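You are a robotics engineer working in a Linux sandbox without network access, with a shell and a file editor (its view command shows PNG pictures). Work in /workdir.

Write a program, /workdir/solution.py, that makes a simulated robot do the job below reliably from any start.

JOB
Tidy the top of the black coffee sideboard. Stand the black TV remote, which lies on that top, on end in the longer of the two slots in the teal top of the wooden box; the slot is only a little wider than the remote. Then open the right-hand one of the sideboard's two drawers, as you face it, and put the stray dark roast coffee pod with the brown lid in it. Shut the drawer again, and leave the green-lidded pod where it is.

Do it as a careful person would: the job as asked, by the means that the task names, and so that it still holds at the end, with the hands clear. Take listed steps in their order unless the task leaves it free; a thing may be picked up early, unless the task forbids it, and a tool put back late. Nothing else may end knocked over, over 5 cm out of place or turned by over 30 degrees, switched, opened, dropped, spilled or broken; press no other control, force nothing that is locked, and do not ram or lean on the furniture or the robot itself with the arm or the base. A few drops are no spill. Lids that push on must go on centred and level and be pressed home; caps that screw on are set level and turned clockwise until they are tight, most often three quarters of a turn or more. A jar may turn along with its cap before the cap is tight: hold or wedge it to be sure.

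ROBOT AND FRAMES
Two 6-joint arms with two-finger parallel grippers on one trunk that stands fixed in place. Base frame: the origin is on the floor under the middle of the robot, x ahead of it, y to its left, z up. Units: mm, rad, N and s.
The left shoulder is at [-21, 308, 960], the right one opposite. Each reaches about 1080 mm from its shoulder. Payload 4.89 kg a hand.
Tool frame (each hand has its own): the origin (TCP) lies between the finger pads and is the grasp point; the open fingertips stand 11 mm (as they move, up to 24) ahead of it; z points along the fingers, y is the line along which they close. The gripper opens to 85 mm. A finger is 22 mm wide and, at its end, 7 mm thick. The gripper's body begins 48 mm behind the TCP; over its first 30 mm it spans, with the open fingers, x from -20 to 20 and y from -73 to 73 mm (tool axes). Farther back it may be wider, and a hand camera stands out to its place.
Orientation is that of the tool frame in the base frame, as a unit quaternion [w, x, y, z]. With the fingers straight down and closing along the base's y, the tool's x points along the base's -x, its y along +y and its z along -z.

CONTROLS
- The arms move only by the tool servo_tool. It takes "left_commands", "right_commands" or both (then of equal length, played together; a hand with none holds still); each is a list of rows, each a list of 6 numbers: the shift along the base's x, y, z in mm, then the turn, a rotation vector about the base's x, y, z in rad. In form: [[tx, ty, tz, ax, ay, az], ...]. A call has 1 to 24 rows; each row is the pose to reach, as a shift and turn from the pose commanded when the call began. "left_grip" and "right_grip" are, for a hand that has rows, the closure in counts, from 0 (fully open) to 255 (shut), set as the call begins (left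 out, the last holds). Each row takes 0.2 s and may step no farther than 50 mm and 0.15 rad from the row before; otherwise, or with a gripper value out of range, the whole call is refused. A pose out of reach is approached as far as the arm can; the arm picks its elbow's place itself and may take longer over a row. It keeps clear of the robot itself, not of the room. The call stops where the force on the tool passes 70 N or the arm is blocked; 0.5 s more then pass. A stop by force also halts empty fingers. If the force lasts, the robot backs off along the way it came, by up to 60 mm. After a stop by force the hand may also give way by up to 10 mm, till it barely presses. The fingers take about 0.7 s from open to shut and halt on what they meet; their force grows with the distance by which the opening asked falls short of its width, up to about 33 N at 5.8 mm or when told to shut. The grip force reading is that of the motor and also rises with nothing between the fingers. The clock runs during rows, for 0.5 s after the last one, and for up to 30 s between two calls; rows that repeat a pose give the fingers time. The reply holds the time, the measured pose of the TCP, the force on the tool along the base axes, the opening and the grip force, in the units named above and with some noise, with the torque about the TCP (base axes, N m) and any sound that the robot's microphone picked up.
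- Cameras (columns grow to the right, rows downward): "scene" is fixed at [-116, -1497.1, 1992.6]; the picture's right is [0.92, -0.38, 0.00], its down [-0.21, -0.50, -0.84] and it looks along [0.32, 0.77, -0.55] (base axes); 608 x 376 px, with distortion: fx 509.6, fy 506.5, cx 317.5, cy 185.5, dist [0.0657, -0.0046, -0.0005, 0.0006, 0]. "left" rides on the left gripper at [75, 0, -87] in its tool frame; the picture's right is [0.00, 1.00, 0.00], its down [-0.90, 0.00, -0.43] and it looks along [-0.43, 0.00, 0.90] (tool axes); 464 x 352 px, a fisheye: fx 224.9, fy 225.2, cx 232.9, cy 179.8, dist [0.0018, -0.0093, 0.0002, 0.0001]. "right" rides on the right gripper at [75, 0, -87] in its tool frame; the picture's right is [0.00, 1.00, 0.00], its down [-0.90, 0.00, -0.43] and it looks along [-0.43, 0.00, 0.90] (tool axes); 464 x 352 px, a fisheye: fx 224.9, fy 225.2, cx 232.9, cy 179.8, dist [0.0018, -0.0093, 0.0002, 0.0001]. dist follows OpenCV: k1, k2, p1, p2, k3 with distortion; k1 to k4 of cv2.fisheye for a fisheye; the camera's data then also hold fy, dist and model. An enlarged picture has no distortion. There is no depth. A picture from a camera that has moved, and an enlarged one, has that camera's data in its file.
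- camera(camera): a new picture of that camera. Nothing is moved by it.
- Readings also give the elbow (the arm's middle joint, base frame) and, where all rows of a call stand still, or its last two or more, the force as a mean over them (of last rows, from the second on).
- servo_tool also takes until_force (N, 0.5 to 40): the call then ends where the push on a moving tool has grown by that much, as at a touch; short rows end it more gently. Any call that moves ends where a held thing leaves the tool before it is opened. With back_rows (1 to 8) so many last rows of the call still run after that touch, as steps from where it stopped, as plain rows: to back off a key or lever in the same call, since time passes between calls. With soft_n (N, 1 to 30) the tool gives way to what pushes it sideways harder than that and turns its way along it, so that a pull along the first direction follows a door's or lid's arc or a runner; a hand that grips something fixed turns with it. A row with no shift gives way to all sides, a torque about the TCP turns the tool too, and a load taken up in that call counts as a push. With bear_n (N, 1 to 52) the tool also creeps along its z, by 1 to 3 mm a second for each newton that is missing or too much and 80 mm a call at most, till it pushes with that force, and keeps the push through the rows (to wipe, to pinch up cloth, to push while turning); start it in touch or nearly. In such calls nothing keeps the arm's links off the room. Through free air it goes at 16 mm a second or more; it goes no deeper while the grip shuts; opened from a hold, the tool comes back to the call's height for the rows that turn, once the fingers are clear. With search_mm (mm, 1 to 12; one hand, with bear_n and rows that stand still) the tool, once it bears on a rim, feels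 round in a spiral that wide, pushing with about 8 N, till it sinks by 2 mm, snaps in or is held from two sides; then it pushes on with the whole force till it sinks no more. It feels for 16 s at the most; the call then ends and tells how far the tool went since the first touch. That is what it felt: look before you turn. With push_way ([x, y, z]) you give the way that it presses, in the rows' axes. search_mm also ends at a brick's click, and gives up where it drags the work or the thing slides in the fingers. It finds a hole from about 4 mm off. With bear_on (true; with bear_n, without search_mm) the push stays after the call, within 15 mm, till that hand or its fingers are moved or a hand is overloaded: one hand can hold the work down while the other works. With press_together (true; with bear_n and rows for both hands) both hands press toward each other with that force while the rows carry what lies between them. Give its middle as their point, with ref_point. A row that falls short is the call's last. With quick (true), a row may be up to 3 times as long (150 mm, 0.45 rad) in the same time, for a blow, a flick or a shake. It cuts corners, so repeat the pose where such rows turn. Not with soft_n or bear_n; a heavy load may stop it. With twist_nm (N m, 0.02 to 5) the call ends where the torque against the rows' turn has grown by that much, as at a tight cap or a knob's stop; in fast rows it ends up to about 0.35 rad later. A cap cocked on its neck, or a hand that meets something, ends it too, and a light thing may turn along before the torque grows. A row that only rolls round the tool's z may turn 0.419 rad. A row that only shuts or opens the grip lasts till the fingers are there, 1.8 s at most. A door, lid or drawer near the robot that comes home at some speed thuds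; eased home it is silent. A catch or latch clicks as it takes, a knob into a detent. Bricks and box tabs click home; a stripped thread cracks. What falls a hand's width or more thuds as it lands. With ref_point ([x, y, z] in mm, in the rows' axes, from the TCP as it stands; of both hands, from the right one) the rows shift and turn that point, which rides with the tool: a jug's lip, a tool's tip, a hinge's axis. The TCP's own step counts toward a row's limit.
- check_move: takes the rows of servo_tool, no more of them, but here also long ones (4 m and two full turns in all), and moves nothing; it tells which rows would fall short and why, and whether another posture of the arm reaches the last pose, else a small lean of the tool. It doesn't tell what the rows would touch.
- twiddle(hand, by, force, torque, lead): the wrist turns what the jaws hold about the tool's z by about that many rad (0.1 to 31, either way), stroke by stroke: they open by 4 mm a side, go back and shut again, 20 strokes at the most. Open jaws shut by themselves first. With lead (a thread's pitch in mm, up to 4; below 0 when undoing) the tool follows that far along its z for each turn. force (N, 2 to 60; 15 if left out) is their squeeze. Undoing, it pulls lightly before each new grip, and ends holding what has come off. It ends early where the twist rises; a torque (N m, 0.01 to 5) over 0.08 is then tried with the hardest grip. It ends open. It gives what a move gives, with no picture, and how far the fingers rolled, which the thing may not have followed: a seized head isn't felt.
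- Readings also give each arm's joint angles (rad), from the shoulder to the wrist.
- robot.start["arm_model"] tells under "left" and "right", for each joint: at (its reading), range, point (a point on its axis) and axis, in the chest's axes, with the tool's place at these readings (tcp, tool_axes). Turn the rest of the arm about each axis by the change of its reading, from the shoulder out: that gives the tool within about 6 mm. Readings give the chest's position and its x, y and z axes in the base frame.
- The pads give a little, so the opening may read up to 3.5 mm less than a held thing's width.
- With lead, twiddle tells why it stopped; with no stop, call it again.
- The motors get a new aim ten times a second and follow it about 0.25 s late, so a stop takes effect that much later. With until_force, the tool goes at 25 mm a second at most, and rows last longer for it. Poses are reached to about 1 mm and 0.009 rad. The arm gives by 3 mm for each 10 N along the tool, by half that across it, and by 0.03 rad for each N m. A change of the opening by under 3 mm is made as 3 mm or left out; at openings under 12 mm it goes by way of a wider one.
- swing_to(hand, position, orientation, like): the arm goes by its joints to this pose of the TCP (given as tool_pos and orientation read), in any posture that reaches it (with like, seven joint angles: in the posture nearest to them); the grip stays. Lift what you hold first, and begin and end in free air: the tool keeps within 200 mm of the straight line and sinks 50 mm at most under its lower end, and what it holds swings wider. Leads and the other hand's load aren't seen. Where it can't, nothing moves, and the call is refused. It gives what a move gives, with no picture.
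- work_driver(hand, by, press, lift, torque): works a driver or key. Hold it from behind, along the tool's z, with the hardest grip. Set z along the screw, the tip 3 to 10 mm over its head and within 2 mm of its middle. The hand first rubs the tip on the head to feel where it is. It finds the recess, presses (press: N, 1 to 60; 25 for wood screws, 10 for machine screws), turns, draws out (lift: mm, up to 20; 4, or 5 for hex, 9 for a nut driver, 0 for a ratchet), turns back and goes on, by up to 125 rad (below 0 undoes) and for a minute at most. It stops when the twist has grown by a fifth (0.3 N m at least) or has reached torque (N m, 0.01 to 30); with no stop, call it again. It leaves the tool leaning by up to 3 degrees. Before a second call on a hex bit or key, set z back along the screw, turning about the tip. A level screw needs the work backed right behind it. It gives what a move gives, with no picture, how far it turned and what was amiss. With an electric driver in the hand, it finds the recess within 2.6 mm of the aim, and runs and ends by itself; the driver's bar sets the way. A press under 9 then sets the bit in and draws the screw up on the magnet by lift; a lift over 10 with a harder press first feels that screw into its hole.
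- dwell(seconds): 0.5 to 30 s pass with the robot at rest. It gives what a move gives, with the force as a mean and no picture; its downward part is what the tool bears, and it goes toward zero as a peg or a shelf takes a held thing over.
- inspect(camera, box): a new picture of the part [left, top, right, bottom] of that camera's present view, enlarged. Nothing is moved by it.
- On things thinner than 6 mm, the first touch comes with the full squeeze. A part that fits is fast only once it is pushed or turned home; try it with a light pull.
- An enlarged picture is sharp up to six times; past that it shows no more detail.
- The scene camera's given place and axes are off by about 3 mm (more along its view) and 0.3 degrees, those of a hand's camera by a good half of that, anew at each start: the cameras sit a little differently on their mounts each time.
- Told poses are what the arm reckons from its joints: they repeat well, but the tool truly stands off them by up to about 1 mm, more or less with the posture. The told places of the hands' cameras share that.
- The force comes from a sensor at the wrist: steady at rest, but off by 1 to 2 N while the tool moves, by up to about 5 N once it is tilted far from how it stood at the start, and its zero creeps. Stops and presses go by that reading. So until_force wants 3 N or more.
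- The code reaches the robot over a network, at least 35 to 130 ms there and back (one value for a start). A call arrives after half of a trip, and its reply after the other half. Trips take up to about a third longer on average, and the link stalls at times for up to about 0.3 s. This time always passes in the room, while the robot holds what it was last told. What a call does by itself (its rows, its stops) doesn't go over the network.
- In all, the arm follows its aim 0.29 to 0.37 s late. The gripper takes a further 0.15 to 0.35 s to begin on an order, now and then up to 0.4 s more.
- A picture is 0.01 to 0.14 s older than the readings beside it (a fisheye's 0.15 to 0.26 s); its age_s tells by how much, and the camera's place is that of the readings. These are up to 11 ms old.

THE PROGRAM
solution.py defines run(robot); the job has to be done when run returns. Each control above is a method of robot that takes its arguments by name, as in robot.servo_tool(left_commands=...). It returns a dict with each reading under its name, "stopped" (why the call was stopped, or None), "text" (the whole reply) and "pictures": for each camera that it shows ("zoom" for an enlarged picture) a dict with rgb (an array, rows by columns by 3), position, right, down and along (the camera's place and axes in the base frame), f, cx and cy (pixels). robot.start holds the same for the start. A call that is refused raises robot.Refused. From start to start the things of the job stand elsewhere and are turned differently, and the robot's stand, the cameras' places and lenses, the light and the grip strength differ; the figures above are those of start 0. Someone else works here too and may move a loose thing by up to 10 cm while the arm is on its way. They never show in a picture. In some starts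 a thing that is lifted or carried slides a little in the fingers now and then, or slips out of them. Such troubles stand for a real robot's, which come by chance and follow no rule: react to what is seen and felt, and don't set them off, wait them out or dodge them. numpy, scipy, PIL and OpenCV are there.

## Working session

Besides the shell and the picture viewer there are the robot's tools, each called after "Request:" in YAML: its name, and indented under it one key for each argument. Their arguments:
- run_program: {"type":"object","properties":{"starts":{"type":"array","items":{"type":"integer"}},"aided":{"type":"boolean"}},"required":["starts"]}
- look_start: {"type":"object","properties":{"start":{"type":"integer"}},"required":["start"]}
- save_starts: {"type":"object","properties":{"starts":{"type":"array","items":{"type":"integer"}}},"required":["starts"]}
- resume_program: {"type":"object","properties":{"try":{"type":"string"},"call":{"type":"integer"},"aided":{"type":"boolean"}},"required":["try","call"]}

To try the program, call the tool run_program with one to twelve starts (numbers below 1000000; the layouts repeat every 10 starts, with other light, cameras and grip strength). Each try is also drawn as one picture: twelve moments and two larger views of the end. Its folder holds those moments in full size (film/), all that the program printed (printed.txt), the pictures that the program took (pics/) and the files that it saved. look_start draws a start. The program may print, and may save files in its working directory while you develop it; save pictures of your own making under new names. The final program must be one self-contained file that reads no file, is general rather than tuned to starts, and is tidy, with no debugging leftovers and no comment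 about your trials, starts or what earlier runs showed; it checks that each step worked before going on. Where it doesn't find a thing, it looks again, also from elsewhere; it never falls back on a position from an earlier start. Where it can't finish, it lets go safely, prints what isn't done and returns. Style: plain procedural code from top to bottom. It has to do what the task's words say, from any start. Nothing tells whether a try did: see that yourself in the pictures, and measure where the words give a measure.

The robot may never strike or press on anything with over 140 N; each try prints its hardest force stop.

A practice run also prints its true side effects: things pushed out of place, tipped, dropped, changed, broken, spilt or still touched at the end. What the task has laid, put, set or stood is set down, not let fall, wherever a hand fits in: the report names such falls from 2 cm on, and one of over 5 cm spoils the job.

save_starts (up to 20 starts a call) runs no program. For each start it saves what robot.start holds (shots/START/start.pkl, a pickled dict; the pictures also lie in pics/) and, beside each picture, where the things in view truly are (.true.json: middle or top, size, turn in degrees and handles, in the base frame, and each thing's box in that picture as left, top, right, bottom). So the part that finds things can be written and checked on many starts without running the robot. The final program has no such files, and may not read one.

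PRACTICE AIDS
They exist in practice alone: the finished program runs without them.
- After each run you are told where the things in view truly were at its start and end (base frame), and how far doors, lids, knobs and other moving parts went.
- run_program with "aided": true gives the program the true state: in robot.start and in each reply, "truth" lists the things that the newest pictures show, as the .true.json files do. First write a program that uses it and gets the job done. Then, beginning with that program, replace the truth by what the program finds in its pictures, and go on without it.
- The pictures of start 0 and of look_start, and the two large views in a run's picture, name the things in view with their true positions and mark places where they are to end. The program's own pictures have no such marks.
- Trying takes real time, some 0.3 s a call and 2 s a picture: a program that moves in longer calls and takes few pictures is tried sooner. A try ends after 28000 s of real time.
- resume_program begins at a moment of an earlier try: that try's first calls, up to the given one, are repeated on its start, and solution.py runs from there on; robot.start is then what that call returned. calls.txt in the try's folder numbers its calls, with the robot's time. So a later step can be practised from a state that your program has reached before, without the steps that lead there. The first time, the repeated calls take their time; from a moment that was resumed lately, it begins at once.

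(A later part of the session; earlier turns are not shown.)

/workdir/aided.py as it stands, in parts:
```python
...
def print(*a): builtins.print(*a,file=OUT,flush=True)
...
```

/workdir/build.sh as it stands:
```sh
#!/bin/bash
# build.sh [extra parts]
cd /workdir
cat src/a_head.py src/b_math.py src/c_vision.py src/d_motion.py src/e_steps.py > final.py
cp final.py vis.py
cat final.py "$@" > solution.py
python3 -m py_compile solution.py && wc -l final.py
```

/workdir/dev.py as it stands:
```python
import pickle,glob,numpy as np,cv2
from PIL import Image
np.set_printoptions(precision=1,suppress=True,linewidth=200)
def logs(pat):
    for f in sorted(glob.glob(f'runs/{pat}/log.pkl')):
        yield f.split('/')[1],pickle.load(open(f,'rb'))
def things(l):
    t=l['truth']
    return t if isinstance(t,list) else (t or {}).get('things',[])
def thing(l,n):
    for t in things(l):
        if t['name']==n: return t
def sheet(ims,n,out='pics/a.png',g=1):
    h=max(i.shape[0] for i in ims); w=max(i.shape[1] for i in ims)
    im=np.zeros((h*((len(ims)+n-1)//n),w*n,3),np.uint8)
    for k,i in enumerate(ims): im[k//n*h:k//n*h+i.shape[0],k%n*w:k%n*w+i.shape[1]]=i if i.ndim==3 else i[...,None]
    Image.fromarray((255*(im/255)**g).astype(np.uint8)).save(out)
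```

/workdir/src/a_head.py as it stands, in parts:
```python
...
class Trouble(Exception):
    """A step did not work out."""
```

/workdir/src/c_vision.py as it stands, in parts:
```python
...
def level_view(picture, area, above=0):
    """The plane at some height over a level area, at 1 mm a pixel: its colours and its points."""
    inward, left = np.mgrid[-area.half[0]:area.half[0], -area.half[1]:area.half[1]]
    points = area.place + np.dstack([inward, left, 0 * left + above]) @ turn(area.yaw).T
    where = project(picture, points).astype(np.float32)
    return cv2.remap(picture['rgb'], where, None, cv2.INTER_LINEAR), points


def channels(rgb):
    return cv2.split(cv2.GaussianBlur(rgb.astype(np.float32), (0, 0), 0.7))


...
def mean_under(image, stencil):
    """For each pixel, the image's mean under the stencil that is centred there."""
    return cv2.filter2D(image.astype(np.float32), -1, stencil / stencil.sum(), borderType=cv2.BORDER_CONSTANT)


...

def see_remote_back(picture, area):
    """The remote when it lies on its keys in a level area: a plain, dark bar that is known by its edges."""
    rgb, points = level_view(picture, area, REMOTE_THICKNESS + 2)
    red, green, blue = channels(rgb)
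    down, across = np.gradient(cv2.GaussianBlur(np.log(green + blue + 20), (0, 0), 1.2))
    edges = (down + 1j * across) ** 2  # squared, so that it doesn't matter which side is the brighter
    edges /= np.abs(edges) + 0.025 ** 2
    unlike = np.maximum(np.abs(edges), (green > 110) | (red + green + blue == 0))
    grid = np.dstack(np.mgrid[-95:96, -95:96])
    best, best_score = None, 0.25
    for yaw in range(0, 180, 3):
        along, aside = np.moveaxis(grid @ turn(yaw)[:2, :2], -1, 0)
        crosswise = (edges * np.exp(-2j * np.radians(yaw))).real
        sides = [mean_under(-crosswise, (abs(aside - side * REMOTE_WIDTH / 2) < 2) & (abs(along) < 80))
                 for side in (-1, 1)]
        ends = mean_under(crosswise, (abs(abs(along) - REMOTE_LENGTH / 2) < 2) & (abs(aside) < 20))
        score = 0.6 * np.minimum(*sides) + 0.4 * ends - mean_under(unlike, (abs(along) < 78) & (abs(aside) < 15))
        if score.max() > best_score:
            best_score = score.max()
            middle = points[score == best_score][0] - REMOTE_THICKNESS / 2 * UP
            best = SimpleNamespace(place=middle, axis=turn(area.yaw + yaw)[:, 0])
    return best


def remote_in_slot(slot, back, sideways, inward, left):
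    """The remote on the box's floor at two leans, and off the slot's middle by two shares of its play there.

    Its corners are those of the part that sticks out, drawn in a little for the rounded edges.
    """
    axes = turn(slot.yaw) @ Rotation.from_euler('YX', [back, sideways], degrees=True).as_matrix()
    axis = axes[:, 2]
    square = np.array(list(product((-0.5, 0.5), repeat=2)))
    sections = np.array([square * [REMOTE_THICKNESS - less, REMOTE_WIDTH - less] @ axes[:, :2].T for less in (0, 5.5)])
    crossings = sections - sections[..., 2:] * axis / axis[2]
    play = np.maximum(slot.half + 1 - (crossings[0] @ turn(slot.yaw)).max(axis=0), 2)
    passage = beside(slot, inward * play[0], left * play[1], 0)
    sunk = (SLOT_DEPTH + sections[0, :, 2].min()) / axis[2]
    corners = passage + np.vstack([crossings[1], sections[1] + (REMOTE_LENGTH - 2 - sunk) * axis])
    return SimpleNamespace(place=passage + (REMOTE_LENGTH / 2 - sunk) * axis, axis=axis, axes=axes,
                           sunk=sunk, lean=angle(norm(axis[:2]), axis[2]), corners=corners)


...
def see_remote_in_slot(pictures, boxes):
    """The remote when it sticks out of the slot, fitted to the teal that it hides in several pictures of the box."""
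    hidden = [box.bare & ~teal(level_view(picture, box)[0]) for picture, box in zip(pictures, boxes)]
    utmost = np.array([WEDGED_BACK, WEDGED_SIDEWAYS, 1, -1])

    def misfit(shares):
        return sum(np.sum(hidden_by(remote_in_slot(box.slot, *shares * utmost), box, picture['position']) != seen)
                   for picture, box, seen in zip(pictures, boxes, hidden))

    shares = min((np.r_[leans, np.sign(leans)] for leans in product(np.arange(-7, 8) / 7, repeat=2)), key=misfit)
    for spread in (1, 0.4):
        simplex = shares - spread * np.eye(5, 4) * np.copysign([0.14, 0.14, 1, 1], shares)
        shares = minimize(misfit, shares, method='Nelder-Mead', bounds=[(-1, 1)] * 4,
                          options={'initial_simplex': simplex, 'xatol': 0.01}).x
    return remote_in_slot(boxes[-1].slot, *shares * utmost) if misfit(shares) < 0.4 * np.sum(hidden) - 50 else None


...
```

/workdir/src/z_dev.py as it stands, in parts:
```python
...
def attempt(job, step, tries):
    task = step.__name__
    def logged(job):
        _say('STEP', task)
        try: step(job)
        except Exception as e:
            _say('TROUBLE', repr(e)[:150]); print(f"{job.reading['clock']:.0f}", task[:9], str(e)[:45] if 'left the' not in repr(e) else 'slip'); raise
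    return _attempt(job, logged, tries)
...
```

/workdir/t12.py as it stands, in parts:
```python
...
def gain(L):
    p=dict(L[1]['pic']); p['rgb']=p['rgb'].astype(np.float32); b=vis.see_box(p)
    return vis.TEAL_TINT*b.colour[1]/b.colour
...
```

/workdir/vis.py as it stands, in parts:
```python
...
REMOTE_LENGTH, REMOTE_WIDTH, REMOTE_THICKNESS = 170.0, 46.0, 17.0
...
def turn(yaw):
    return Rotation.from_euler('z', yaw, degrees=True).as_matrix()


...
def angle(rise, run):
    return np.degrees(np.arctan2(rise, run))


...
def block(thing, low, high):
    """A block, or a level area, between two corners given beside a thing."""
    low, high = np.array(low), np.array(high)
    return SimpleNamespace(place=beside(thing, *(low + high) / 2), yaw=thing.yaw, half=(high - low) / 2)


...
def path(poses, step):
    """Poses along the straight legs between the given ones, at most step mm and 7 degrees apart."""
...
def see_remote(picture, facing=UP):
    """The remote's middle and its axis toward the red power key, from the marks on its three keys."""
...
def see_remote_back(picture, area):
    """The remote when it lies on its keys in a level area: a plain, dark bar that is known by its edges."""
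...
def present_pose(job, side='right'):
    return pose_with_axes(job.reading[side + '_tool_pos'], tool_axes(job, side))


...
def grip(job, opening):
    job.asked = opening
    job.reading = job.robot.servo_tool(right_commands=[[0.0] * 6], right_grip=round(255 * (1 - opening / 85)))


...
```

```bash
cd /workdir && sed -i 's/misfit(shares) < 0.4 \* np.sum(hidden) - 50/misfit(shares) < 0.5 * np.sum(hidden) - 50/' src/c_vision.py && cat > src/y_drop.py <<'EOF'


# ================= practice only: open the fingers on the way to the slot, to exercise the recovery
import random
_move = move
_LEFT = [4]
def move(job, *goals, step=30, side='right'):
    who = sys._getframe(1).f_code.co_name
    if who == 'bring_remote' and _LEFT[0]:
        _LEFT[0] -= 1
        share = _RNG.uniform(0.55, 1.0)
        p = path([present_pose(job), *goals], step)
        _move(job, *p[:round(share * len(p))], step=step)
        grip(job, 56)
        raise Trouble('test drop at %.2f' % share)
    return _move(job, *goals, step=step, side=side)
def _run(robot):
    global _RNG
    _RNG = random.Random(int(robot.start['pictures']['right']['rgb'].sum()))
    job = SimpleNamespace(robot=robot, reading=robot.start, asked=85, gains=1.0, room={}, out=0, pod_taken=False)
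    attempt(job, survey, 2)
    pickle.dump(job.box, open('box.pkl', 'wb'))
    print(attempt(job, stand_remote, 9))
EOF
./build.sh src/z_dev.py src/y_drop.py; python3 t12.py '015_start12' | tail -2
```

```text
1029 final.py
12 46 3 ([623.0, -252.0, 1006.0], -90.0, 95) [-11.  67.  74.] | (array([-3.2, -1.4, -0.3]), array([-1., 62., 78.]), 39) 7
12 50 3 ([632.0, -267.0, 1012.0], -89.0, 90) [  0.   0. 100.] | (array([ 2.1, -0.3, -2.1]), array([ -1.,   0., 100.]), 1) 1
```

Request:
run_program:
  starts: [14,15,16,17,18,19]
  aided: true

```text
start 14: the program ran to its end; ended at 320 s after 267 calls; force stops 0; side effects: none; picture: runs/016_start14/film.png
truly, at the start (base frame, mm): tv remote middle [804.0, -231.0, 928.0], turned 133.0 degrees; coffee pod drawer middle [645.0, -120.0, 802.0], slid to 0.0 (shut 0.0, open 288.0); dark roast coffee pod middle [565.0, -161.0, 941.0], turned 59.0 degrees; brew button middle [588.0, 15.0, 1114.0], slid to -0.0 (shut 0.0, open 2.0); cup size dial middle [575.0, -72.0, 1137.0], turned to 0.0 degrees (shut 0.0, open 100.0); shape sorter middle [630.0, -310.0, 958.0], turned 90.0 degrees; brewer lid middle [683.0, -30.0, 1200.0], turned to -0.0 degrees (shut 0.0, open 80.0); remote power button middle [764.0, -268.0, 938.0], slid to -0.0 (shut 0.0, open 2.0); volume up button middle [793.0, -241.0, 938.0], slid to -0.0 (shut 0.0, open 2.0); pod coffee brewer middle [710.0, 32.0, 1050.0], turned -90.0 degrees; volume down button middle [815.0, -221.0, 938.0], slid to -0.0 (shut 0.0, open 2.0); frother button middle [570.0, 310.0, 941.0], slid to -0.0 (shut 0.0, open 2.0); brewer water tank middle [765.0, 115.0, 1042.0], turned -90.0 degrees
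truly, at the end (base frame, mm): tv remote middle [631.0, -261.0, 1012.0], turned 90.0 degrees; coffee pod drawer middle [645.0, -120.0, 802.0], slid to 0.0 (shut 0.0, open 288.0); dark roast coffee pod middle [565.0, -161.0, 941.0], turned 59.0 degrees; cup size dial middle [575.0, -72.0, 1137.0], turned to 0.0 degrees (shut 0.0, open 100.0); brewer lid middle [683.0, -30.0, 1200.0], turned to -0.0 degrees (shut 0.0, open 80.0); volume down button middle [621.0, -261.0, 1027.0], slid to -0.0 (shut 0.0, open 2.0); volume up button middle [621.0, -261.0, 997.0], slid to -0.0 (shut 0.0, open 2.0); pod coffee brewer middle [710.0, 32.0, 1050.0], turned -90.0 degrees; brew button middle [588.0, 15.0, 1114.0], slid to -0.0 (shut 0.0, open 2.0); shape sorter middle [630.0, -310.0, 958.0], turned 90.0 degrees; pod coffee brewer plug middle [928.0, -130.0, 1060.0], turned -90.0 degrees; frother button middle [570.0, 310.0, 941.0], slid to -0.0 (shut 0.0, open 2.0); pod coffee brewer cord middle [897.0, -115.0, 954.0]; milk frother base middle [630.0, 310.0, 943.0], turned -90.0 degrees; brewer water tank middle [765.0, 115.0, 1042.0], turned -90.0 degrees; decaf coffee pod middle [570.0, 470.0, 941.0], turned -90.0 degrees
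truly, parts that move: coffee pod drawer slides from 0 (shut) to 288 (open) mm: 0 at the start, 0 to 0 on the way, 0 at the end; brew button slides from 0 (shut) to 2 (open) mm: -0 at the start, -0 to -0 on the way, -0 at the end; cup size dial turns from 0 (shut) to 100 (open) degrees: 0 at the start, 0 to 0 on the way, 0 at the end; brewer lid turns from 0 (shut) to 80 (open) degrees: -0 at the start, -0 to -0 on the way, -0 at the end; remote power button slides from 0 (shut) to 2 (open) mm: -0 at the start, -0 to -0 on the way, -0 at the end; volume up button slides from 0 (shut) to 2 (open) mm: -0 at the start, -0 to -0 on the way, -0 at the end; volume down button slides from 0 (shut) to 2 (open) mm: -0 at the start, -0 to -0 on the way, -0 at the end; frother button slides from 0 (shut) to 2 (open) mm: -0 at the start, -0 to -0 on the way, -0 at the end
52 stand_rem test drop at 0.61
100 stand_rem the remote would not go into the slot
137 stand_rem test drop at 0.72
176 stand_rem test drop at 0.87
215 stand_rem test drop at 0.69
259 stand_rem slip
None

start 15: the program ran to its end; ended at 102 s after 74 calls; force stops 0; side effects: none; picture: runs/016_start15/film.png
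truly, at the start (base frame, mm): tv remote middle [799.0, -231.0, 928.0], turned 54.0 degrees; long sorter hole top [630.0, -261.0, 926.0], turned 90.0 degrees; coffee pod drawer middle [645.0, -120.0, 802.0], slid to 0.0 (shut 0.0, open 288.0); dark roast coffee pod middle [550.0, -200.0, 941.0], turned -90.0 degrees; brew button middle [588.0, 15.0, 1114.0], slid to -0.0 (shut 0.0, open 2.0); cup size dial middle [575.0, -72.0, 1137.0], turned to 0.0 degrees (shut 0.0, open 100.0); shape sorter middle [630.0, -310.0, 958.0], turned 90.0 degrees; brewer lid middle [683.0, -30.0, 1200.0], turned to -0.0 degrees (shut 0.0, open 80.0); pod coffee brewer middle [710.0, 32.0, 1050.0], turned -90.0 degrees; frother button middle [570.0, 310.0, 941.0], slid to -0.0 (shut 0.0, open 2.0); brewer water tank middle [765.0, 115.0, 1042.0], turned -90.0 degrees; volume up button middle [787.0, -222.0, 938.0], slid to -0.0 (shut 0.0, open 2.0); remote power button middle [754.0, -199.0, 938.0], slid to -0.0 (shut 0.0, open 2.0)
truly, at the end (base frame, mm): tv remote middle [628.0, -261.0, 1012.0], turned -91.0 degrees; long sorter hole top [630.0, -261.0, 926.0], turned 90.0 degrees; coffee pod drawer middle [645.0, -120.0, 802.0], slid to 0.0 (shut 0.0, open 288.0); dark roast coffee pod middle [550.0, -200.0, 941.0], turned -90.0 degrees; remote power button middle [618.0, -261.0, 1067.0], slid to -0.0 (shut 0.0, open 2.0); cup size dial middle [575.0, -72.0, 1137.0], turned to 0.0 degrees (shut 0.0, open 100.0); brewer lid middle [683.0, -30.0, 1200.0], turned to -0.0 degrees (shut 0.0, open 80.0); pod coffee brewer middle [710.0, 32.0, 1050.0], turned -90.0 degrees; brew button middle [588.0, 15.0, 1114.0], slid to -0.0 (shut 0.0, open 2.0); shape sorter middle [630.0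, -310.0, 958.0], turned 90.0 degrees; pod coffee brewer plug middle [928.0, -130.0, 1060.0], turned -90.0 degrees; frother button middle [570.0, 310.0, 941.0], slid to -0.0 (shut 0.0, open 2.0); pod coffee brewer cord middle [897.0, -115.0, 954.0]; milk frother base middle [630.0, 310.0, 943.0], turned -90.0 degrees; brewer water tank middle [765.0, 115.0, 1042.0], turned -90.0 degrees; decaf coffee pod middle [570.0, 470.0, 941.0], turned -90.0 degrees
truly, parts that move: coffee pod drawer slides from 0 (shut) to 288 (open) mm: 0 at the start, 0 to 0 on the way, 0 at the end; brew button slides from 0 (shut) to 2 (open) mm: -0 at the start, -0 to -0 on the way, -0 at the end; cup size dial turns from 0 (shut) to 100 (open) degrees: 0 at the start, 0 to 0 on the way, 0 at the end; brewer lid turns from 0 (shut) to 80 (open) degrees: -0 at the start, -0 to -0 on the way, -0 at the end; frother button slides from 0 (shut) to 2 (open) mm: -0 at the start, -0 to -0 on the way, -0 at the end; volume up button slides from 0 (shut) to 2 (open) mm: -0 at the start, -0 to -0 on the way, -0 at the end; remote power button slides from 0 (shut) to 2 (open) mm: -0 at the start, -0 to -0 on the way, -0 at the end; volume down button slides from 0 (shut) to 2 (open) mm: -0 at the start, -0 to -0 on the way, -0 at the end
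55 stand_rem test drop at 0.97
None

start 16: the program ran to its end; ended at 244 s after 180 calls; force stops 0; side effects: none; picture: runs/016_start16/film.png
truly, at the start (base frame, mm): tv remote middle [823.0, -243.0, 928.0], turned -70.0 degrees; coffee pod drawer middle [645.0, -120.0, 802.0], slid to 0.0 (shut 0.0, open 288.0); dark roast coffee pod middle [572.0, -165.0, 941.0], turned -117.0 degrees; brew button middle [588.0, 15.0, 1114.0], slid to -0.0 (shut 0.0, open 2.0); cup size dial middle [575.0, -72.0, 1137.0], turned to 0.0 degrees (shut 0.0, open 100.0); brewer lid middle [683.0, -30.0, 1200.0], turned to -0.0 degrees (shut 0.0, open 80.0); shape sorter middle [630.0, -310.0, 958.0], turned 90.0 degrees; pod coffee brewer middle [710.0, 32.0, 1050.0], turned -90.0 degrees; frother button middle [570.0, 310.0, 941.0], slid to -0.0 (shut 0.0, open 2.0); brewer water tank middle [765.0, 115.0, 1042.0], turned -90.0 degrees; milk frother base middle [630.0, 310.0, 943.0], turned -90.0 degrees
truly, at the end (base frame, mm): tv remote middle [629.0, -262.0, 1012.0], turned -90.0 degrees; coffee pod drawer middle [645.0, -120.0, 802.0], slid to 0.0 (shut 0.0, open 288.0); dark roast coffee pod middle [572.0, -165.0, 941.0], turned -117.0 degrees; brewer lid middle [683.0, -30.0, 1200.0], turned to -0.0 degrees (shut 0.0, open 80.0); cup size dial middle [575.0, -72.0, 1137.0], turned to 0.0 degrees (shut 0.0, open 100.0); pod coffee brewer middle [710.0, 32.0, 1050.0], turned -90.0 degrees; brew button middle [588.0, 15.0, 1114.0], slid to -0.0 (shut 0.0, open 2.0); shape sorter middle [630.0, -311.0, 958.0], turned 90.0 degrees; pod coffee brewer plug middle [928.0, -130.0, 1060.0], turned -90.0 degrees; frother button middle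 [570.0, 310.0, 941.0], slid to -0.0 (shut 0.0, open 2.0); pod coffee brewer cord middle [897.0, -115.0, 954.0]; milk frother base middle [630.0, 310.0, 943.0], turned -90.0 degrees; brewer water tank middle [765.0, 115.0, 1042.0], turned -90.0 degrees; decaf coffee pod middle [570.0, 470.0, 941.0], turned -90.0 degrees
truly, parts that move: coffee pod drawer slides from 0 (shut) to 288 (open) mm: 0 at the start, 0 to 0 on the way, 0 at the end; brew button slides from 0 (shut) to 2 (open) mm: -0 at the start, -0 to -0 on the way, -0 at the end; cup size dial turns from 0 (shut) to 100 (open) degrees: 0 at the start, 0 to 0 on the way, 0 at the end; brewer lid turns from 0 (shut) to 80 (open) degrees: -0 at the start, -0 to -0 on the way, -0 at the end; frother button slides from 0 (shut) to 2 (open) mm: -0 at the start, -0 to -0 on the way, -0 at the end; volume down button slides from 0 (shut) to 2 (open) mm: -0 at the start, -0 to 0.1 on the way, -0 at the end; volume up button slides from 0 (shut) to 2 (open) mm: -0 at the start, -0 to -0 on the way, -0 at the end; remote power button slides from 0 (shut) to 2 (open) mm: -0 at the start, -0 to -0 on the way, -0 at the end
46 stand_rem test drop at 0.78
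124 stand_rem test drop at 0.90
195 stand_rem test drop at 0.99
None

start 17: the program ran to its end; ended at 491 s after 353 calls; force stops 0; side effects: none; picture: runs/016_start17/film.png
truly, at the start (base frame, mm): tv remote middle [808.0, -303.0, 928.0], turned 27.0 degrees; long sorter hole top [630.0, -261.0, 926.0], turned 90.0 degrees; coffee pod drawer middle [645.0, -120.0, 802.0], slid to 0.0 (shut 0.0, open 288.0); dark roast coffee pod middle [526.0, -173.0, 941.0], turned -89.0 degrees; cup size dial middle [575.0, -72.0, 1137.0], turned to 0.0 degrees (shut 0.0, open 100.0); brew button middle [588.0, 15.0, 1114.0], slid to -0.0 (shut 0.0, open 2.0); brewer lid middle [683.0, -30.0, 1200.0], turned to -0.0 degrees (shut 0.0, open 80.0); shape sorter middle [630.0, -310.0, 958.0], turned 90.0 degrees; pod coffee brewer middle [710.0, 32.0, 1050.0], turned -90.0 degrees; brewer water tank middle [765.0, 115.0, 1042.0], turned -90.0 degrees
truly, at the end (base frame, mm): tv remote middle [807.0, -223.0, 943.0], turned 99.0 degrees; long sorter hole top [630.0, -261.0, 926.0], turned 90.0 degrees; coffee pod drawer middle [645.0, -120.0, 802.0], slid to 0.0 (shut 0.0, open 288.0); dark roast coffee pod middle [526.0, -173.0, 941.0], turned -89.0 degrees; brewer lid middle [683.0, -30.0, 1200.0], turned to -0.0 degrees (shut 0.0, open 80.0); cup size dial middle [575.0, -72.0, 1137.0], turned to 0.0 degrees (shut 0.0, open 100.0); pod coffee brewer middle [710.0, 32.0, 1050.0], turned -90.0 degrees; pod coffee brewer plug middle [928.0, -130.0, 1060.0], turned -90.0 degrees; brew button middle [588.0, 15.0, 1114.0], slid to -0.0 (shut 0.0, open 2.0); shape sorter middle [630.0, -310.0, 958.0], turned 90.0 degrees; pod coffee brewer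 cord middle [897.0, -115.0, 954.0]; frother button middle [570.0, 310.0, 941.0], slid to -0.0 (shut 0.0, open 2.0); milk frother base middle [630.0, 310.0, 943.0], turned -90.0 degrees; brewer water tank middle [765.0, 115.0, 1042.0], turned -90.0 degrees; decaf coffee pod middle [570.0, 470.0, 941.0], turned -90.0 degrees
truly, parts that move: coffee pod drawer slides from 0 (shut) to 288 (open) mm: 0 at the start, 0 to 0 on the way, 0 at the end; cup size dial turns from 0 (shut) to 100 (open) degrees: 0 at the start, 0 to 0 on the way, 0 at the end; brew button slides from 0 (shut) to 2 (open) mm: -0 at the start, -0 to -0 on the way, -0 at the end; brewer lid turns from 0 (shut) to 80 (open) degrees: -0 at the start, -0 to -0 on the way, -0 at the end; frother button slides from 0 (shut) to 2 (open) mm: -0 at the start, -0 to -0 on the way, -0 at the end; remote power button slides from 0 (shut) to 2 (open) mm: -0 at the start, -0 to -0 on the way, -0 at the end; volume up button slides from 0 (shut) to 2 (open) mm: -0 at the start, -0 to -0 on the way, -0 at the end; volume down button slides from 0 (shut) to 2 (open) mm: -0 at the start, -0 to 0.2 on the way, -0 at the end
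48 stand_rem slip
83 stand_rem slip
121 stand_rem test drop at 0.55
169 stand_rem test drop at 0.61
245 stand_rem slip
316 stand_rem there is no room for the hand
372 stand_rem there is no room for the hand
431 stand_rem there is no room for the hand
489 stand_rem there is no room for the hand
there is no room for the hand

start 18: the program ran to its end; ended at 499 s after 368 calls; force stops 0; side effects: none; picture: runs/016_start18/film.png
truly, at the start (base frame, mm): tv remote middle [845.0, -256.0, 928.0], turned 60.0 degrees; coffee pod drawer middle [645.0, -120.0, 802.0], slid to 0.0 (shut 0.0, open 288.0); dark roast coffee pod middle [579.0, -150.0, 941.0], turned 95.0 degrees; cup size dial middle [575.0, -72.0, 1137.0], turned to 0.0 degrees (shut 0.0, open 100.0); brew button middle [588.0, 15.0, 1114.0], slid to -0.0 (shut 0.0, open 2.0); shape sorter middle [630.0, -310.0, 958.0], turned 90.0 degrees; volume up button middle [832.0, -248.0, 938.0], slid to -0.0 (shut 0.0, open 2.0); pod coffee brewer middle [710.0, 32.0, 1050.0], turned -90.0 degrees; pumpkin dish towel middle [771.0, -417.0, 755.0], its own corners [[661.0, -419.0, 578.0], [883.0, -422.0, 585.0], [880.0, -402.0, 697.0], [656.0, -412.0, 704.0]], 6% lying open; brewer water tank middle [765.0, 115.0, 1042.0], turned -90.0 degrees
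truly, at the end (base frame, mm): tv remote middle [630.0, -263.0, 1012.0], turned -90.0 degrees; coffee pod drawer middle [645.0, -120.0, 802.0], slid to 0.0 (shut 0.0, open 288.0); dark roast coffee pod middle [579.0, -150.0, 941.0], turned 95.0 degrees; remote power button middle [621.0, -263.0, 1067.0], slid to -0.0 (shut 0.0, open 2.0); brewer lid middle [683.0, -30.0, 1200.0], turned to -0.0 degrees (shut 0.0, open 80.0); cup size dial middle [575.0, -72.0, 1137.0], turned to 0.0 degrees (shut 0.0, open 100.0); volume up button middle [621.0, -263.0, 1027.0], slid to -0.0 (shut 0.0, open 2.0); pod coffee brewer middle [710.0, 32.0, 1050.0], turned -90.0 degrees; brew button middle [588.0, 15.0, 1114.0], slid to -0.0 (shut 0.0, open 2.0); shape sorter middle [629.0, -310.0, 958.0], turned 90.0 degrees; pod coffee brewer plug middle [928.0, -130.0, 1060.0], turned -90.0 degrees; frother button middle [570.0, 310.0, 941.0], slid to -0.0 (shut 0.0, open 2.0); pod coffee brewer cord middle [897.0, -115.0, 954.0]; milk frother base middle [630.0, 310.0, 943.0], turned -90.0 degrees; brewer water tank middle [765.0, 115.0, 1042.0], turned -90.0 degrees; decaf coffee pod middle [570.0, 470.0, 941.0], turned -90.0 degrees
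truly, parts that move: coffee pod drawer slides from 0 (shut) to 288 (open) mm: 0 at the start, 0 to 0 on the way, 0 at the end; cup size dial turns from 0 (shut) to 100 (open) degrees: 0 at the start, 0 to 0 on the way, 0 at the end; brew button slides from 0 (shut) to 2 (open) mm: -0 at the start, -0 to -0 on the way, -0 at the end; volume up button slides from 0 (shut) to 2 (open) mm: -0 at the start, -0 to 0.8 on the way, -0 at the end; frother button slides from 0 (shut) to 2 (open) mm: -0 at the start, -0 to -0 on the way, -0 at the end; brewer lid turns from 0 (shut) to 80 (open) degrees: -0 at the start, -0 to -0 on the way, -0 at the end; remote power button slides from 0 (shut) to 2 (open) mm: -0 at the start, -0 to -0 on the way, -0 at the end; volume down button slides from 0 (shut) to 2 (open) mm: -0 at the start, -0 to -0 on the way, -0 at the end
45 stand_rem slip
94 stand_rem slip
160 stand_rem slip
242 stand_rem test drop at 0.73
320 stand_rem the remote would not go into the slot
389 stand_rem test drop at 0.60
436 stand_rem test drop at 0.58
None

start 19: the program ran to its end; ended at 177 s after 126 calls; force stops 0; side effects: none; picture: runs/016_start19/film.png
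truly, at the start (base frame, mm): tv remote middle [824.0, -239.0, 928.0], turned -12.0 degrees; coffee pod drawer middle [645.0, -120.0, 802.0], slid to 0.0 (shut 0.0, open 288.0); dark roast coffee pod middle [535.0, -159.0, 941.0], turned 43.0 degrees; brew button middle [588.0, 15.0, 1114.0], slid to -0.0 (shut 0.0, open 2.0); cup size dial middle [575.0, -72.0, 1137.0], turned to 0.0 degrees (shut 0.0, open 100.0); shape sorter middle [630.0, -310.0, 958.0], turned 90.0 degrees; brewer lid middle [683.0, -30.0, 1200.0], turned to -0.0 degrees (shut 0.0, open 80.0); pod coffee brewer middle [710.0, 32.0, 1050.0], turned -90.0 degrees; volume down button middle [821.0, -254.0, 938.0], slid to -0.0 (shut 0.0, open 2.0); brewer water tank middle [765.0, 115.0, 1042.0], turned -90.0 degrees; frother button middle [570.0, 310.0, 941.0], slid to -0.0 (shut 0.0, open 2.0); volume up button middle [827.0, -224.0, 938.0], slid to -0.0 (shut 0.0, open 2.0)
truly, at the end (base frame, mm): tv remote middle [632.0, -261.0, 1012.0], turned 91.0 degrees; coffee pod drawer middle [645.0, -120.0, 802.0], slid to 0.0 (shut 0.0, open 288.0); dark roast coffee pod middle [535.0, -159.0, 941.0], turned 43.0 degrees; brewer lid middle [683.0, -30.0, 1200.0], turned to -0.0 degrees (shut 0.0, open 80.0); cup size dial middle [575.0, -72.0, 1137.0], turned to 0.0 degrees (shut 0.0, open 100.0); pod coffee brewer middle [710.0, 32.0, 1050.0], turned -90.0 degrees; brew button middle [588.0, 15.0, 1114.0], slid to -0.0 (shut 0.0, open 2.0); shape sorter middle [630.0, -310.0, 958.0], turned 90.0 degrees; pod coffee brewer plug middle [928.0, -130.0, 1060.0], turned -90.0 degrees; frother button middle [570.0, 310.0, 941.0], slid to -0.0 (shut 0.0, open 2.0); pod coffee brewer cord middle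 [897.0, -115.0, 954.0]; milk frother base middle [630.0, 310.0, 943.0], turned -90.0 degrees; brewer water tank middle [765.0, 115.0, 1042.0], turned -90.0 degrees; decaf coffee pod middle [570.0, 470.0, 941.0], turned -90.0 degrees
truly, parts that move: coffee pod drawer slides from 0 (shut) to 288 (open) mm: 0 at the start, 0 to 0 on the way, 0 at the end; brew button slides from 0 (shut) to 2 (open) mm: -0 at the start, -0 to -0 on the way, -0 at the end; cup size dial turns from 0 (shut) to 100 (open) degrees: 0 at the start, 0 to 0 on the way, 0 at the end; brewer lid turns from 0 (shut) to 80 (open) degrees: -0 at the start, -0 to -0 on the way, -0 at the end; volume down button slides from 0 (shut) to 2 (open) mm: -0 at the start, -0 to -0 on the way, -0 at the end; frother button slides from 0 (shut) to 2 (open) mm: -0 at the start, -0 to -0 on the way, -0 at the end; volume up button slides from 0 (shut) to 2 (open) mm: -0 at the start, -0 to -0 on the way, -0 at the end; remote power button slides from 0 (shut) to 2 (open) mm: -0 at the start, -0 to -0 on the way, -0 at the end
52 stand_rem test drop at 0.81
126 stand_rem test drop at 0.97
None
```

```bash
cd /workdir && for s in 14 15 16 17 18 19; do echo "== $s"; grep -A2 TROUBLE runs/016_start$s/out.txt | grep -o "TROUBLE Trouble(.\{22\}" | cut -c18- | tr '\n' '|'; echo; python3 - <<EOF
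from dev import *
for n,L in logs('016_start$s'):
    last=None
    for i,l in enumerate(L):
        r=thing(l,'tv remote')
        if r and ('find_remote' in l['tag']):
            k=(tuple(int(c) for c in r['centre']),int(r['yaw']),r['tilt'])
            if k!=last: print(i,k,end='; '); last=k
    print()
EOF
done; grep -B22 "would not go" runs/016_start14/out.txt | grep -v "look\|servo\|grip" | cut -c1-120;  grep -B22 "would not go" runs/016_start18/out.txt | grep -v "look\|servo\|grip" | cut -c1-120; grep -B12 "held thing left" runs/016_start17/out.txt | tail -13 | cut -c1-130
```

```text
== 14
the remote would not |stopped in row 7 (rig|
6 ((804, -231, 928), 133, 0); 11 ((849, -263, 928), -90, 0); 21 ((791, -262, 928), -90, 0); 30 ((816, -239, 928), -91, 0); 39 ((777, -267, 928), -52, 0); 48 ((830, -189, 928), -41, 0); 57 ((786, -260, 928), 93, 0); 67 ((631, -261, 1012), 90, 90); 
== 15

6 ((799, -231, 928), 54, 0); 11 ((629, -245, 1015), -88, 90); 15 ((628, -261, 1012), -91, 90); 
== 16

6 ((823, -243, 928), -70, 0); 11 ((835, -232, 932), 117, 180); 26 ((795, -271, 932), -92, 180); 41 ((617, -270, 1002), -81, 53); 45 ((629, -262, 1012), -90, 90); 
== 17
stopped in row 6 (rig|stopped in row 12 (ri|stopped in row 12 (ri|there is no room for |there is no room for |there is no room for |there is no room for |
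6 ((808, -303, 928), 27, 0); 11 ((785, -261, 928), -90, 0); 20 ((816, -255, 928), -63, 0); 29 ((845, -245, 928), -74, 0); 38 ((807, -352, 932), -124, 180); 53 ((807, -223, 943), 99, 90); 
== 18
stopped in row 7 (rig|stopped in row 15 (ri|stopped in row 8 (rig|the remote would not |
6 ((845, -256, 928), 60, 0); 10 ((816, -261, 928), 61, 0); 19 ((853, -265, 932), 37, 180); 33 ((821, -264, 932), 39, 180); 48 ((834, -301, 932), -89, 180); 63 ((782, -261, 932), -90, 180); 78 ((844, -220, 928), 135, 0); 87 ((846, -266, 928), -93, 0); 97 ((630, -263, 1012), -90, 90); 
== 19

6 ((824, -239, 928), -12, 0); 11 ((808, -236, 932), 95, 180); 26 ((619, -266, 1000), 90, 53); 30 ((632, -261, 1012), 91, 90); 
      find_remote_in_slot None
      measure_box ([629.9, -262.6, 995.8], -0.2)
      hover_over ([849.6, -264.4, 928.9], [882.2, -264.4, 945.7, 0.1, 10.0, 0.0], 'clear', 14.3)
      measure_hold ([118.6, 0.0, -2.6], 9.7, '')
      measure_hold ([118.6, 0.0, -2.9], 9.8, '')
      set_down 1.1
TROUBLE Trouble('the remote would not go into the slot')
      hover_over ([844.0, -301.7, 930.3], [876.6, -301.7, 947.1, -0.0, 10.0, 0.0], 'clear', 19.6)
      measure_hold ([118.7, -0.0, -3.9], 10.0, 'SAME')
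      measure_hold ([118.7, -0.0, -3.9], 10.0, 'SAME')
      set_down 0.9
TROUBLE Trouble('the remote would not go into the slot')
215 look48 search<find_remote<pick_remote [782, -262, 1131, 0, 0, 0] R[807, -352, 932]/-124/180 P[526, -173, 941]/-89/0 D0
      grip (70.0, 70.1, 0.0)
224 look49 hover_over<g<pick_remote [780, -332, 1034, 147, 0, 0] R[807, -352, 932]/-124/180 P[526, -173, 941]/-89/0 D0
228 look50 hover_over<g<pick_remote [776, -330, 975, 147, 0, 0] R[807, -352, 932]/-124/180 P[526, -173, 941]/-89/0 D0
      hover_over ([807.7, -351.1, 929.3], [774.3, -329.1, 944.5, 146.6, 0.0, 0.0], 'clear', 37.5)
231   servo close_on {'until_force': 8} off [-0.1, 0.2, 0.1, -0.2, 0.3, -0.0] F [-0.7, 0.1, 0.5] w 70.1  []
      grip (30, 46.4, 38.7)
233 look51 measure_hold<g<pick_remote [774, -329, 945, 147, 0, 0] R[807, -352, 932]/-124/180 P[526, -173, 941]/-89/0 D0
      measure_hold ([125.0, 0.0, 15.2], 0.0, 'SAME')
242 look52 measure_hold<g<pick_remote [834, -262, 962, 1, 0, 0] R[794, -262, 950]/90/180 P[526, -173, 941]/-89/0 D0
      measure_hold ([125.0, 0.0, 15.2], 0.0, 'SAME')
245   servo move {} off [142.8, 0.4, -12.0, -0.1, -30.1, 0.1] F [-1.5, 0.9, 0.2] w 30.1 stopped in row 12 (right hand): the held [
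TROUBLE Trouble('stopped in row 12 (right hand): the held thing left the tool; the commanded pose is now the measured one')
```

```bash
cd /workdir && cat > t16.py <<'EOF'
from t12 import *
from vis import *
import vis
(n,L),=logs('016_start17'); g=gain(L)
top=block(SimpleNamespace(place=np.array([481,-122,815.]),yaw=0),(10,-310,105),(465,15,105))
ims=[]
for i in range(53,68):
    l=L[i]; p={**l['pic'],'rgb':np.clip(l['pic']['rgb']*g,0,255).astype(np.float32)}
    a=see_remote(p); b=see_remote_back(p,top)
    print(i,l['tag'][:22],np.round(p['position']),a and (np.round(a.place),np.round(100*a.axis)),b and (np.round(b.place),np.round(100*b.axis)))
    if i in (54,56,57,58,59,60): ims.append(cv2.resize(l['pic']['rgb'],None,fx=.75,fy=.75,interpolation=cv2.INTER_AREA))
sheet(ims,3,g=.6)
EOF
python3 t16.py
```

```text
53 find_remote_in_slot<g< [ 543. -313. 1272.] None None
54 find_remote_in_slot<g< [ 648. -333. 1273.] None (array([ 540., -293.,  930.]), array([ -5., 100.,   0.]))
55 find_remote_in_slot<g< [ 606. -203. 1273.] None None
56 search<measure_box<g [ 627. -310. 1223.] (array([ 822., -230.,  914.]), array([99., 14.,  9.])) (array([ 541., -290.,  930.]), array([ -5., 100.,   0.]))
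57 search<find_remote<pic [ 707. -265. 1219.] None None
58 search<find_remote<pic [ 782. -186. 1253.] None None
59 search<find_remote<pic [ 783. -356. 1253.] None None
60 search<find_remote<pic [ 637. -212. 1283.] None (array([ 540., -284.,  930.]), array([  0., 100.,   0.]))
61 search<find_remote<pic [ 597. -293. 1283.] None None
62 search<find_remote<pic [ 438. -264. 1283.] None None
63 search<find_remote<pic [ 707. -262. 1218.] None None
64 search<find_remote<pic [ 781. -187. 1253.] None None
65 search<find_remote<pic [ 782. -358. 1253.] None None
66 search<find_remote<pic [ 638. -212. 1283.] None (array([ 540., -285.,  930.]), array([  0., 100.,   0.]))
67 search<measure_box<g [ 627. -311. 1223.] None (array([ 541., -290.,  930.]), array([  0., 100.,   0.]))
```

View /workdir/pics/a.png

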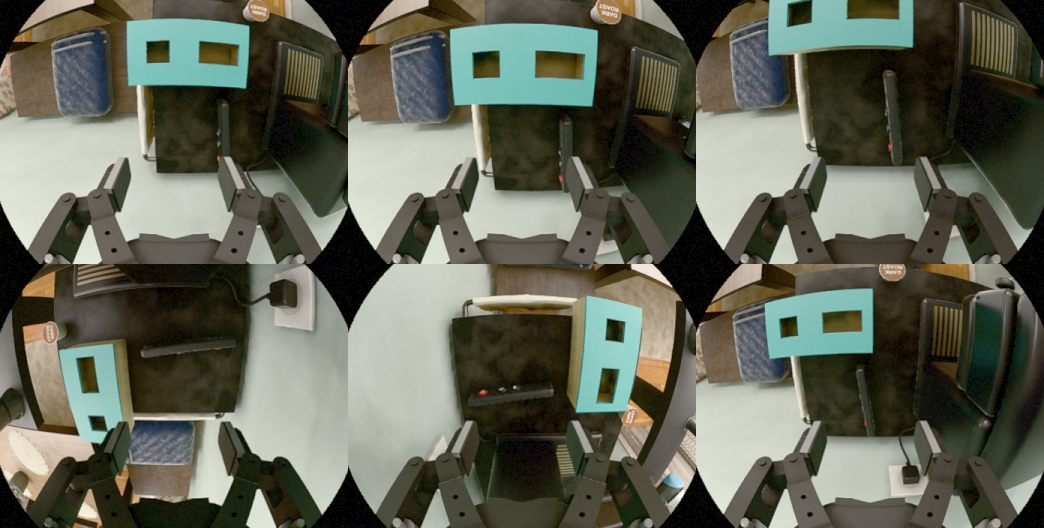

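```bash
cd /workdir && python3 - <<'EOF'
def sub(p,a,b):
    s=open(p).read(); assert s.count(a)==1,(p,a,s.count(a)); open(p,'w').write(s.replace(a,b))
s=open('src/c_vision.py').read()
i=s.index('def see_remote_back('); j=s.index('def remote_in_slot(')
s=s[:i]+'''def see_dark_bar(picture, area, above, widths):
    """The middle and axis of a plain, dark bar of the remote's length, at some height over a level area."""
    rgb, points = level_view(picture, area, above)
    red, green, blue = channels(rgb)
    down, across = np.gradient(cv2.GaussianBlur(np.log(green + blue + 20), (0, 0), 1.2))
    edges = (down + 1j * across) ** 2  # squared, so that it doesn't matter which side is the brighter
    edges /= np.abs(edges) + 0.025 ** 2
    unlike = np.maximum(np.abs(edges), (green > 110) | (red + green + blue == 0))
    grid = np.dstack(np.mgrid[-95:96, -95:96])
    best, best_score = None, 0.25
    for yaw, half in product(range(0, 180, 3), np.divide(widths, 2)):
        along, aside = np.moveaxis(grid @ turn(yaw)[:2, :2], -1, 0)
        crosswise = (edges * np.exp(-2j * np.radians(yaw))).real
        sides = [mean_under(-crosswise, (abs(aside - side * half) < 2) & (abs(along) < 80)) for side in (-1, 1)]
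        ends = mean_under(crosswise, (abs(abs(along) - REMOTE_LENGTH / 2) < 2) & (abs(aside) < half - 3))
        inside = mean_under(unlike, (abs(along) < 78) & (abs(aside) < max(half - 8, 1)))
        score = 0.6 * np.minimum(*sides) + 0.4 * ends - inside
        if score.max() > best_score:
            best_score = score.max()
            best = SimpleNamespace(place=points[score == best_score][0], axis=turn(area.yaw + yaw)[:, 0], score=best_score, w=2*half)
    return best


'''+s[j:]
open('src/c_vision.py','w').write(s)
EOF
./build.sh src/z_dev.py; cat > t16.py <<'EOF'
from t12 import *
from vis import *
import vis,time
top=block(SimpleNamespace(place=np.array([481,-122,815.]),yaw=0),(150,-310,105),(465,15,105))
def f(b): return b and (np.round(b.place[:2]).tolist(),round(angle(b.axis[1],b.axis[0])),round(float(b.score),2),float(b.w))
(n,L),=logs('016_start17'); g=gain(L)
for i in list(range(53,63))+[6,11,20,29,38,44,48]:
    l=L[i]; p={**l['pic'],'rgb':np.clip(l['pic']['rgb']*g,0,255).astype(np.float32)}; t=time.time()
    print(i,np.round(p['position']),thing(l,'tv remote')['tilt'],f(see_dark_bar(p,top,19,[46])),f(see_dark_bar(p,top,23,[18,23,28,33])),f(see_dark_bar(p,top,43,[16])),round(time.time()-t,1))
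EOF
python3 t16.py
```

```text
1028 final.py
53 [ 543. -313. 1272.] 90 None ([828.0, -218.0], 9, 0.37, 18.0) ([808.0, -224.0], 9, 0.47, 16.0) 6.5
54 [ 648. -333. 1273.] 90 None ([776.0, -222.0], 9, 0.32, 18.0) None 6.5
55 [ 606. -203. 1273.] 90 None ([823.0, -225.0], 9, 0.32, 18.0) ([808.0, -224.0], 9, 0.32, 16.0) 6.6
56 [ 627. -310. 1223.] 90 None None None 7.3
57 [ 707. -265. 1219.] 90 None None ([944.0, -120.0], 33, 0.35, 16.0) 7.0
58 [ 782. -186. 1253.] 90 None ([678.0, -294.0], 90, 0.28, 23.0) ([806.0, -226.0], 9, 0.47, 16.0) 7.3
59 [ 783. -356. 1253.] 90 None None ([808.0, -220.0], 9, 0.38, 16.0) 7.6
60 [ 637. -212. 1283.] 90 None ([821.0, -225.0], 9, 0.36, 18.0) ([809.0, -224.0], 9, 0.36, 16.0) 6.9
61 [ 597. -293. 1283.] 90 None ([824.0, -217.0], 9, 0.43, 18.0) ([808.0, -222.0], 9, 0.46, 16.0) 7.0
62 [ 438. -264. 1283.] 90 None None ([803.0, -224.0], 9, 0.31, 16.0) 6.5
6 [ 708. -262. 1218.] 0 ([809.0, -304.0], 117, 0.33, 46.0) None None 6.5
11 [ 542. -312. 1273.] 0 None None ([934.0, -137.0], 0, 0.27, 16.0) 6.4
20 [ 542. -313. 1273.] 0 ([814.0, -256.0], 27, 0.33, 46.0) None None 6.7
29 [ 542. -313. 1273.] 0 ([842.0, -247.0], 15, 0.27, 46.0) None ([935.0, -136.0], 0, 0.27, 16.0) 6.3
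38 [ 543. -312. 1273.] 180 ([808.0, -352.0], 147, 0.65, 46.0) ([804.0, -350.0], 153, 0.29, 33.0) None 6.9
44 [ 782. -357. 1252.] 180 ([807.0, -349.0], 147, 0.63, 46.0) ([809.0, -350.0], 147, 0.51, 33.0) ([811.0, -352.0], 156, 0.27, 16.0) 7.2
48 [ 707. -262. 1218.] 180 ([808.0, -351.0], 147, 0.74, 46.0) ([806.0, -350.0], 147, 0.53, 33.0) ([945.0, -124.0], 30, 0.33, 16.0) 7.1
```

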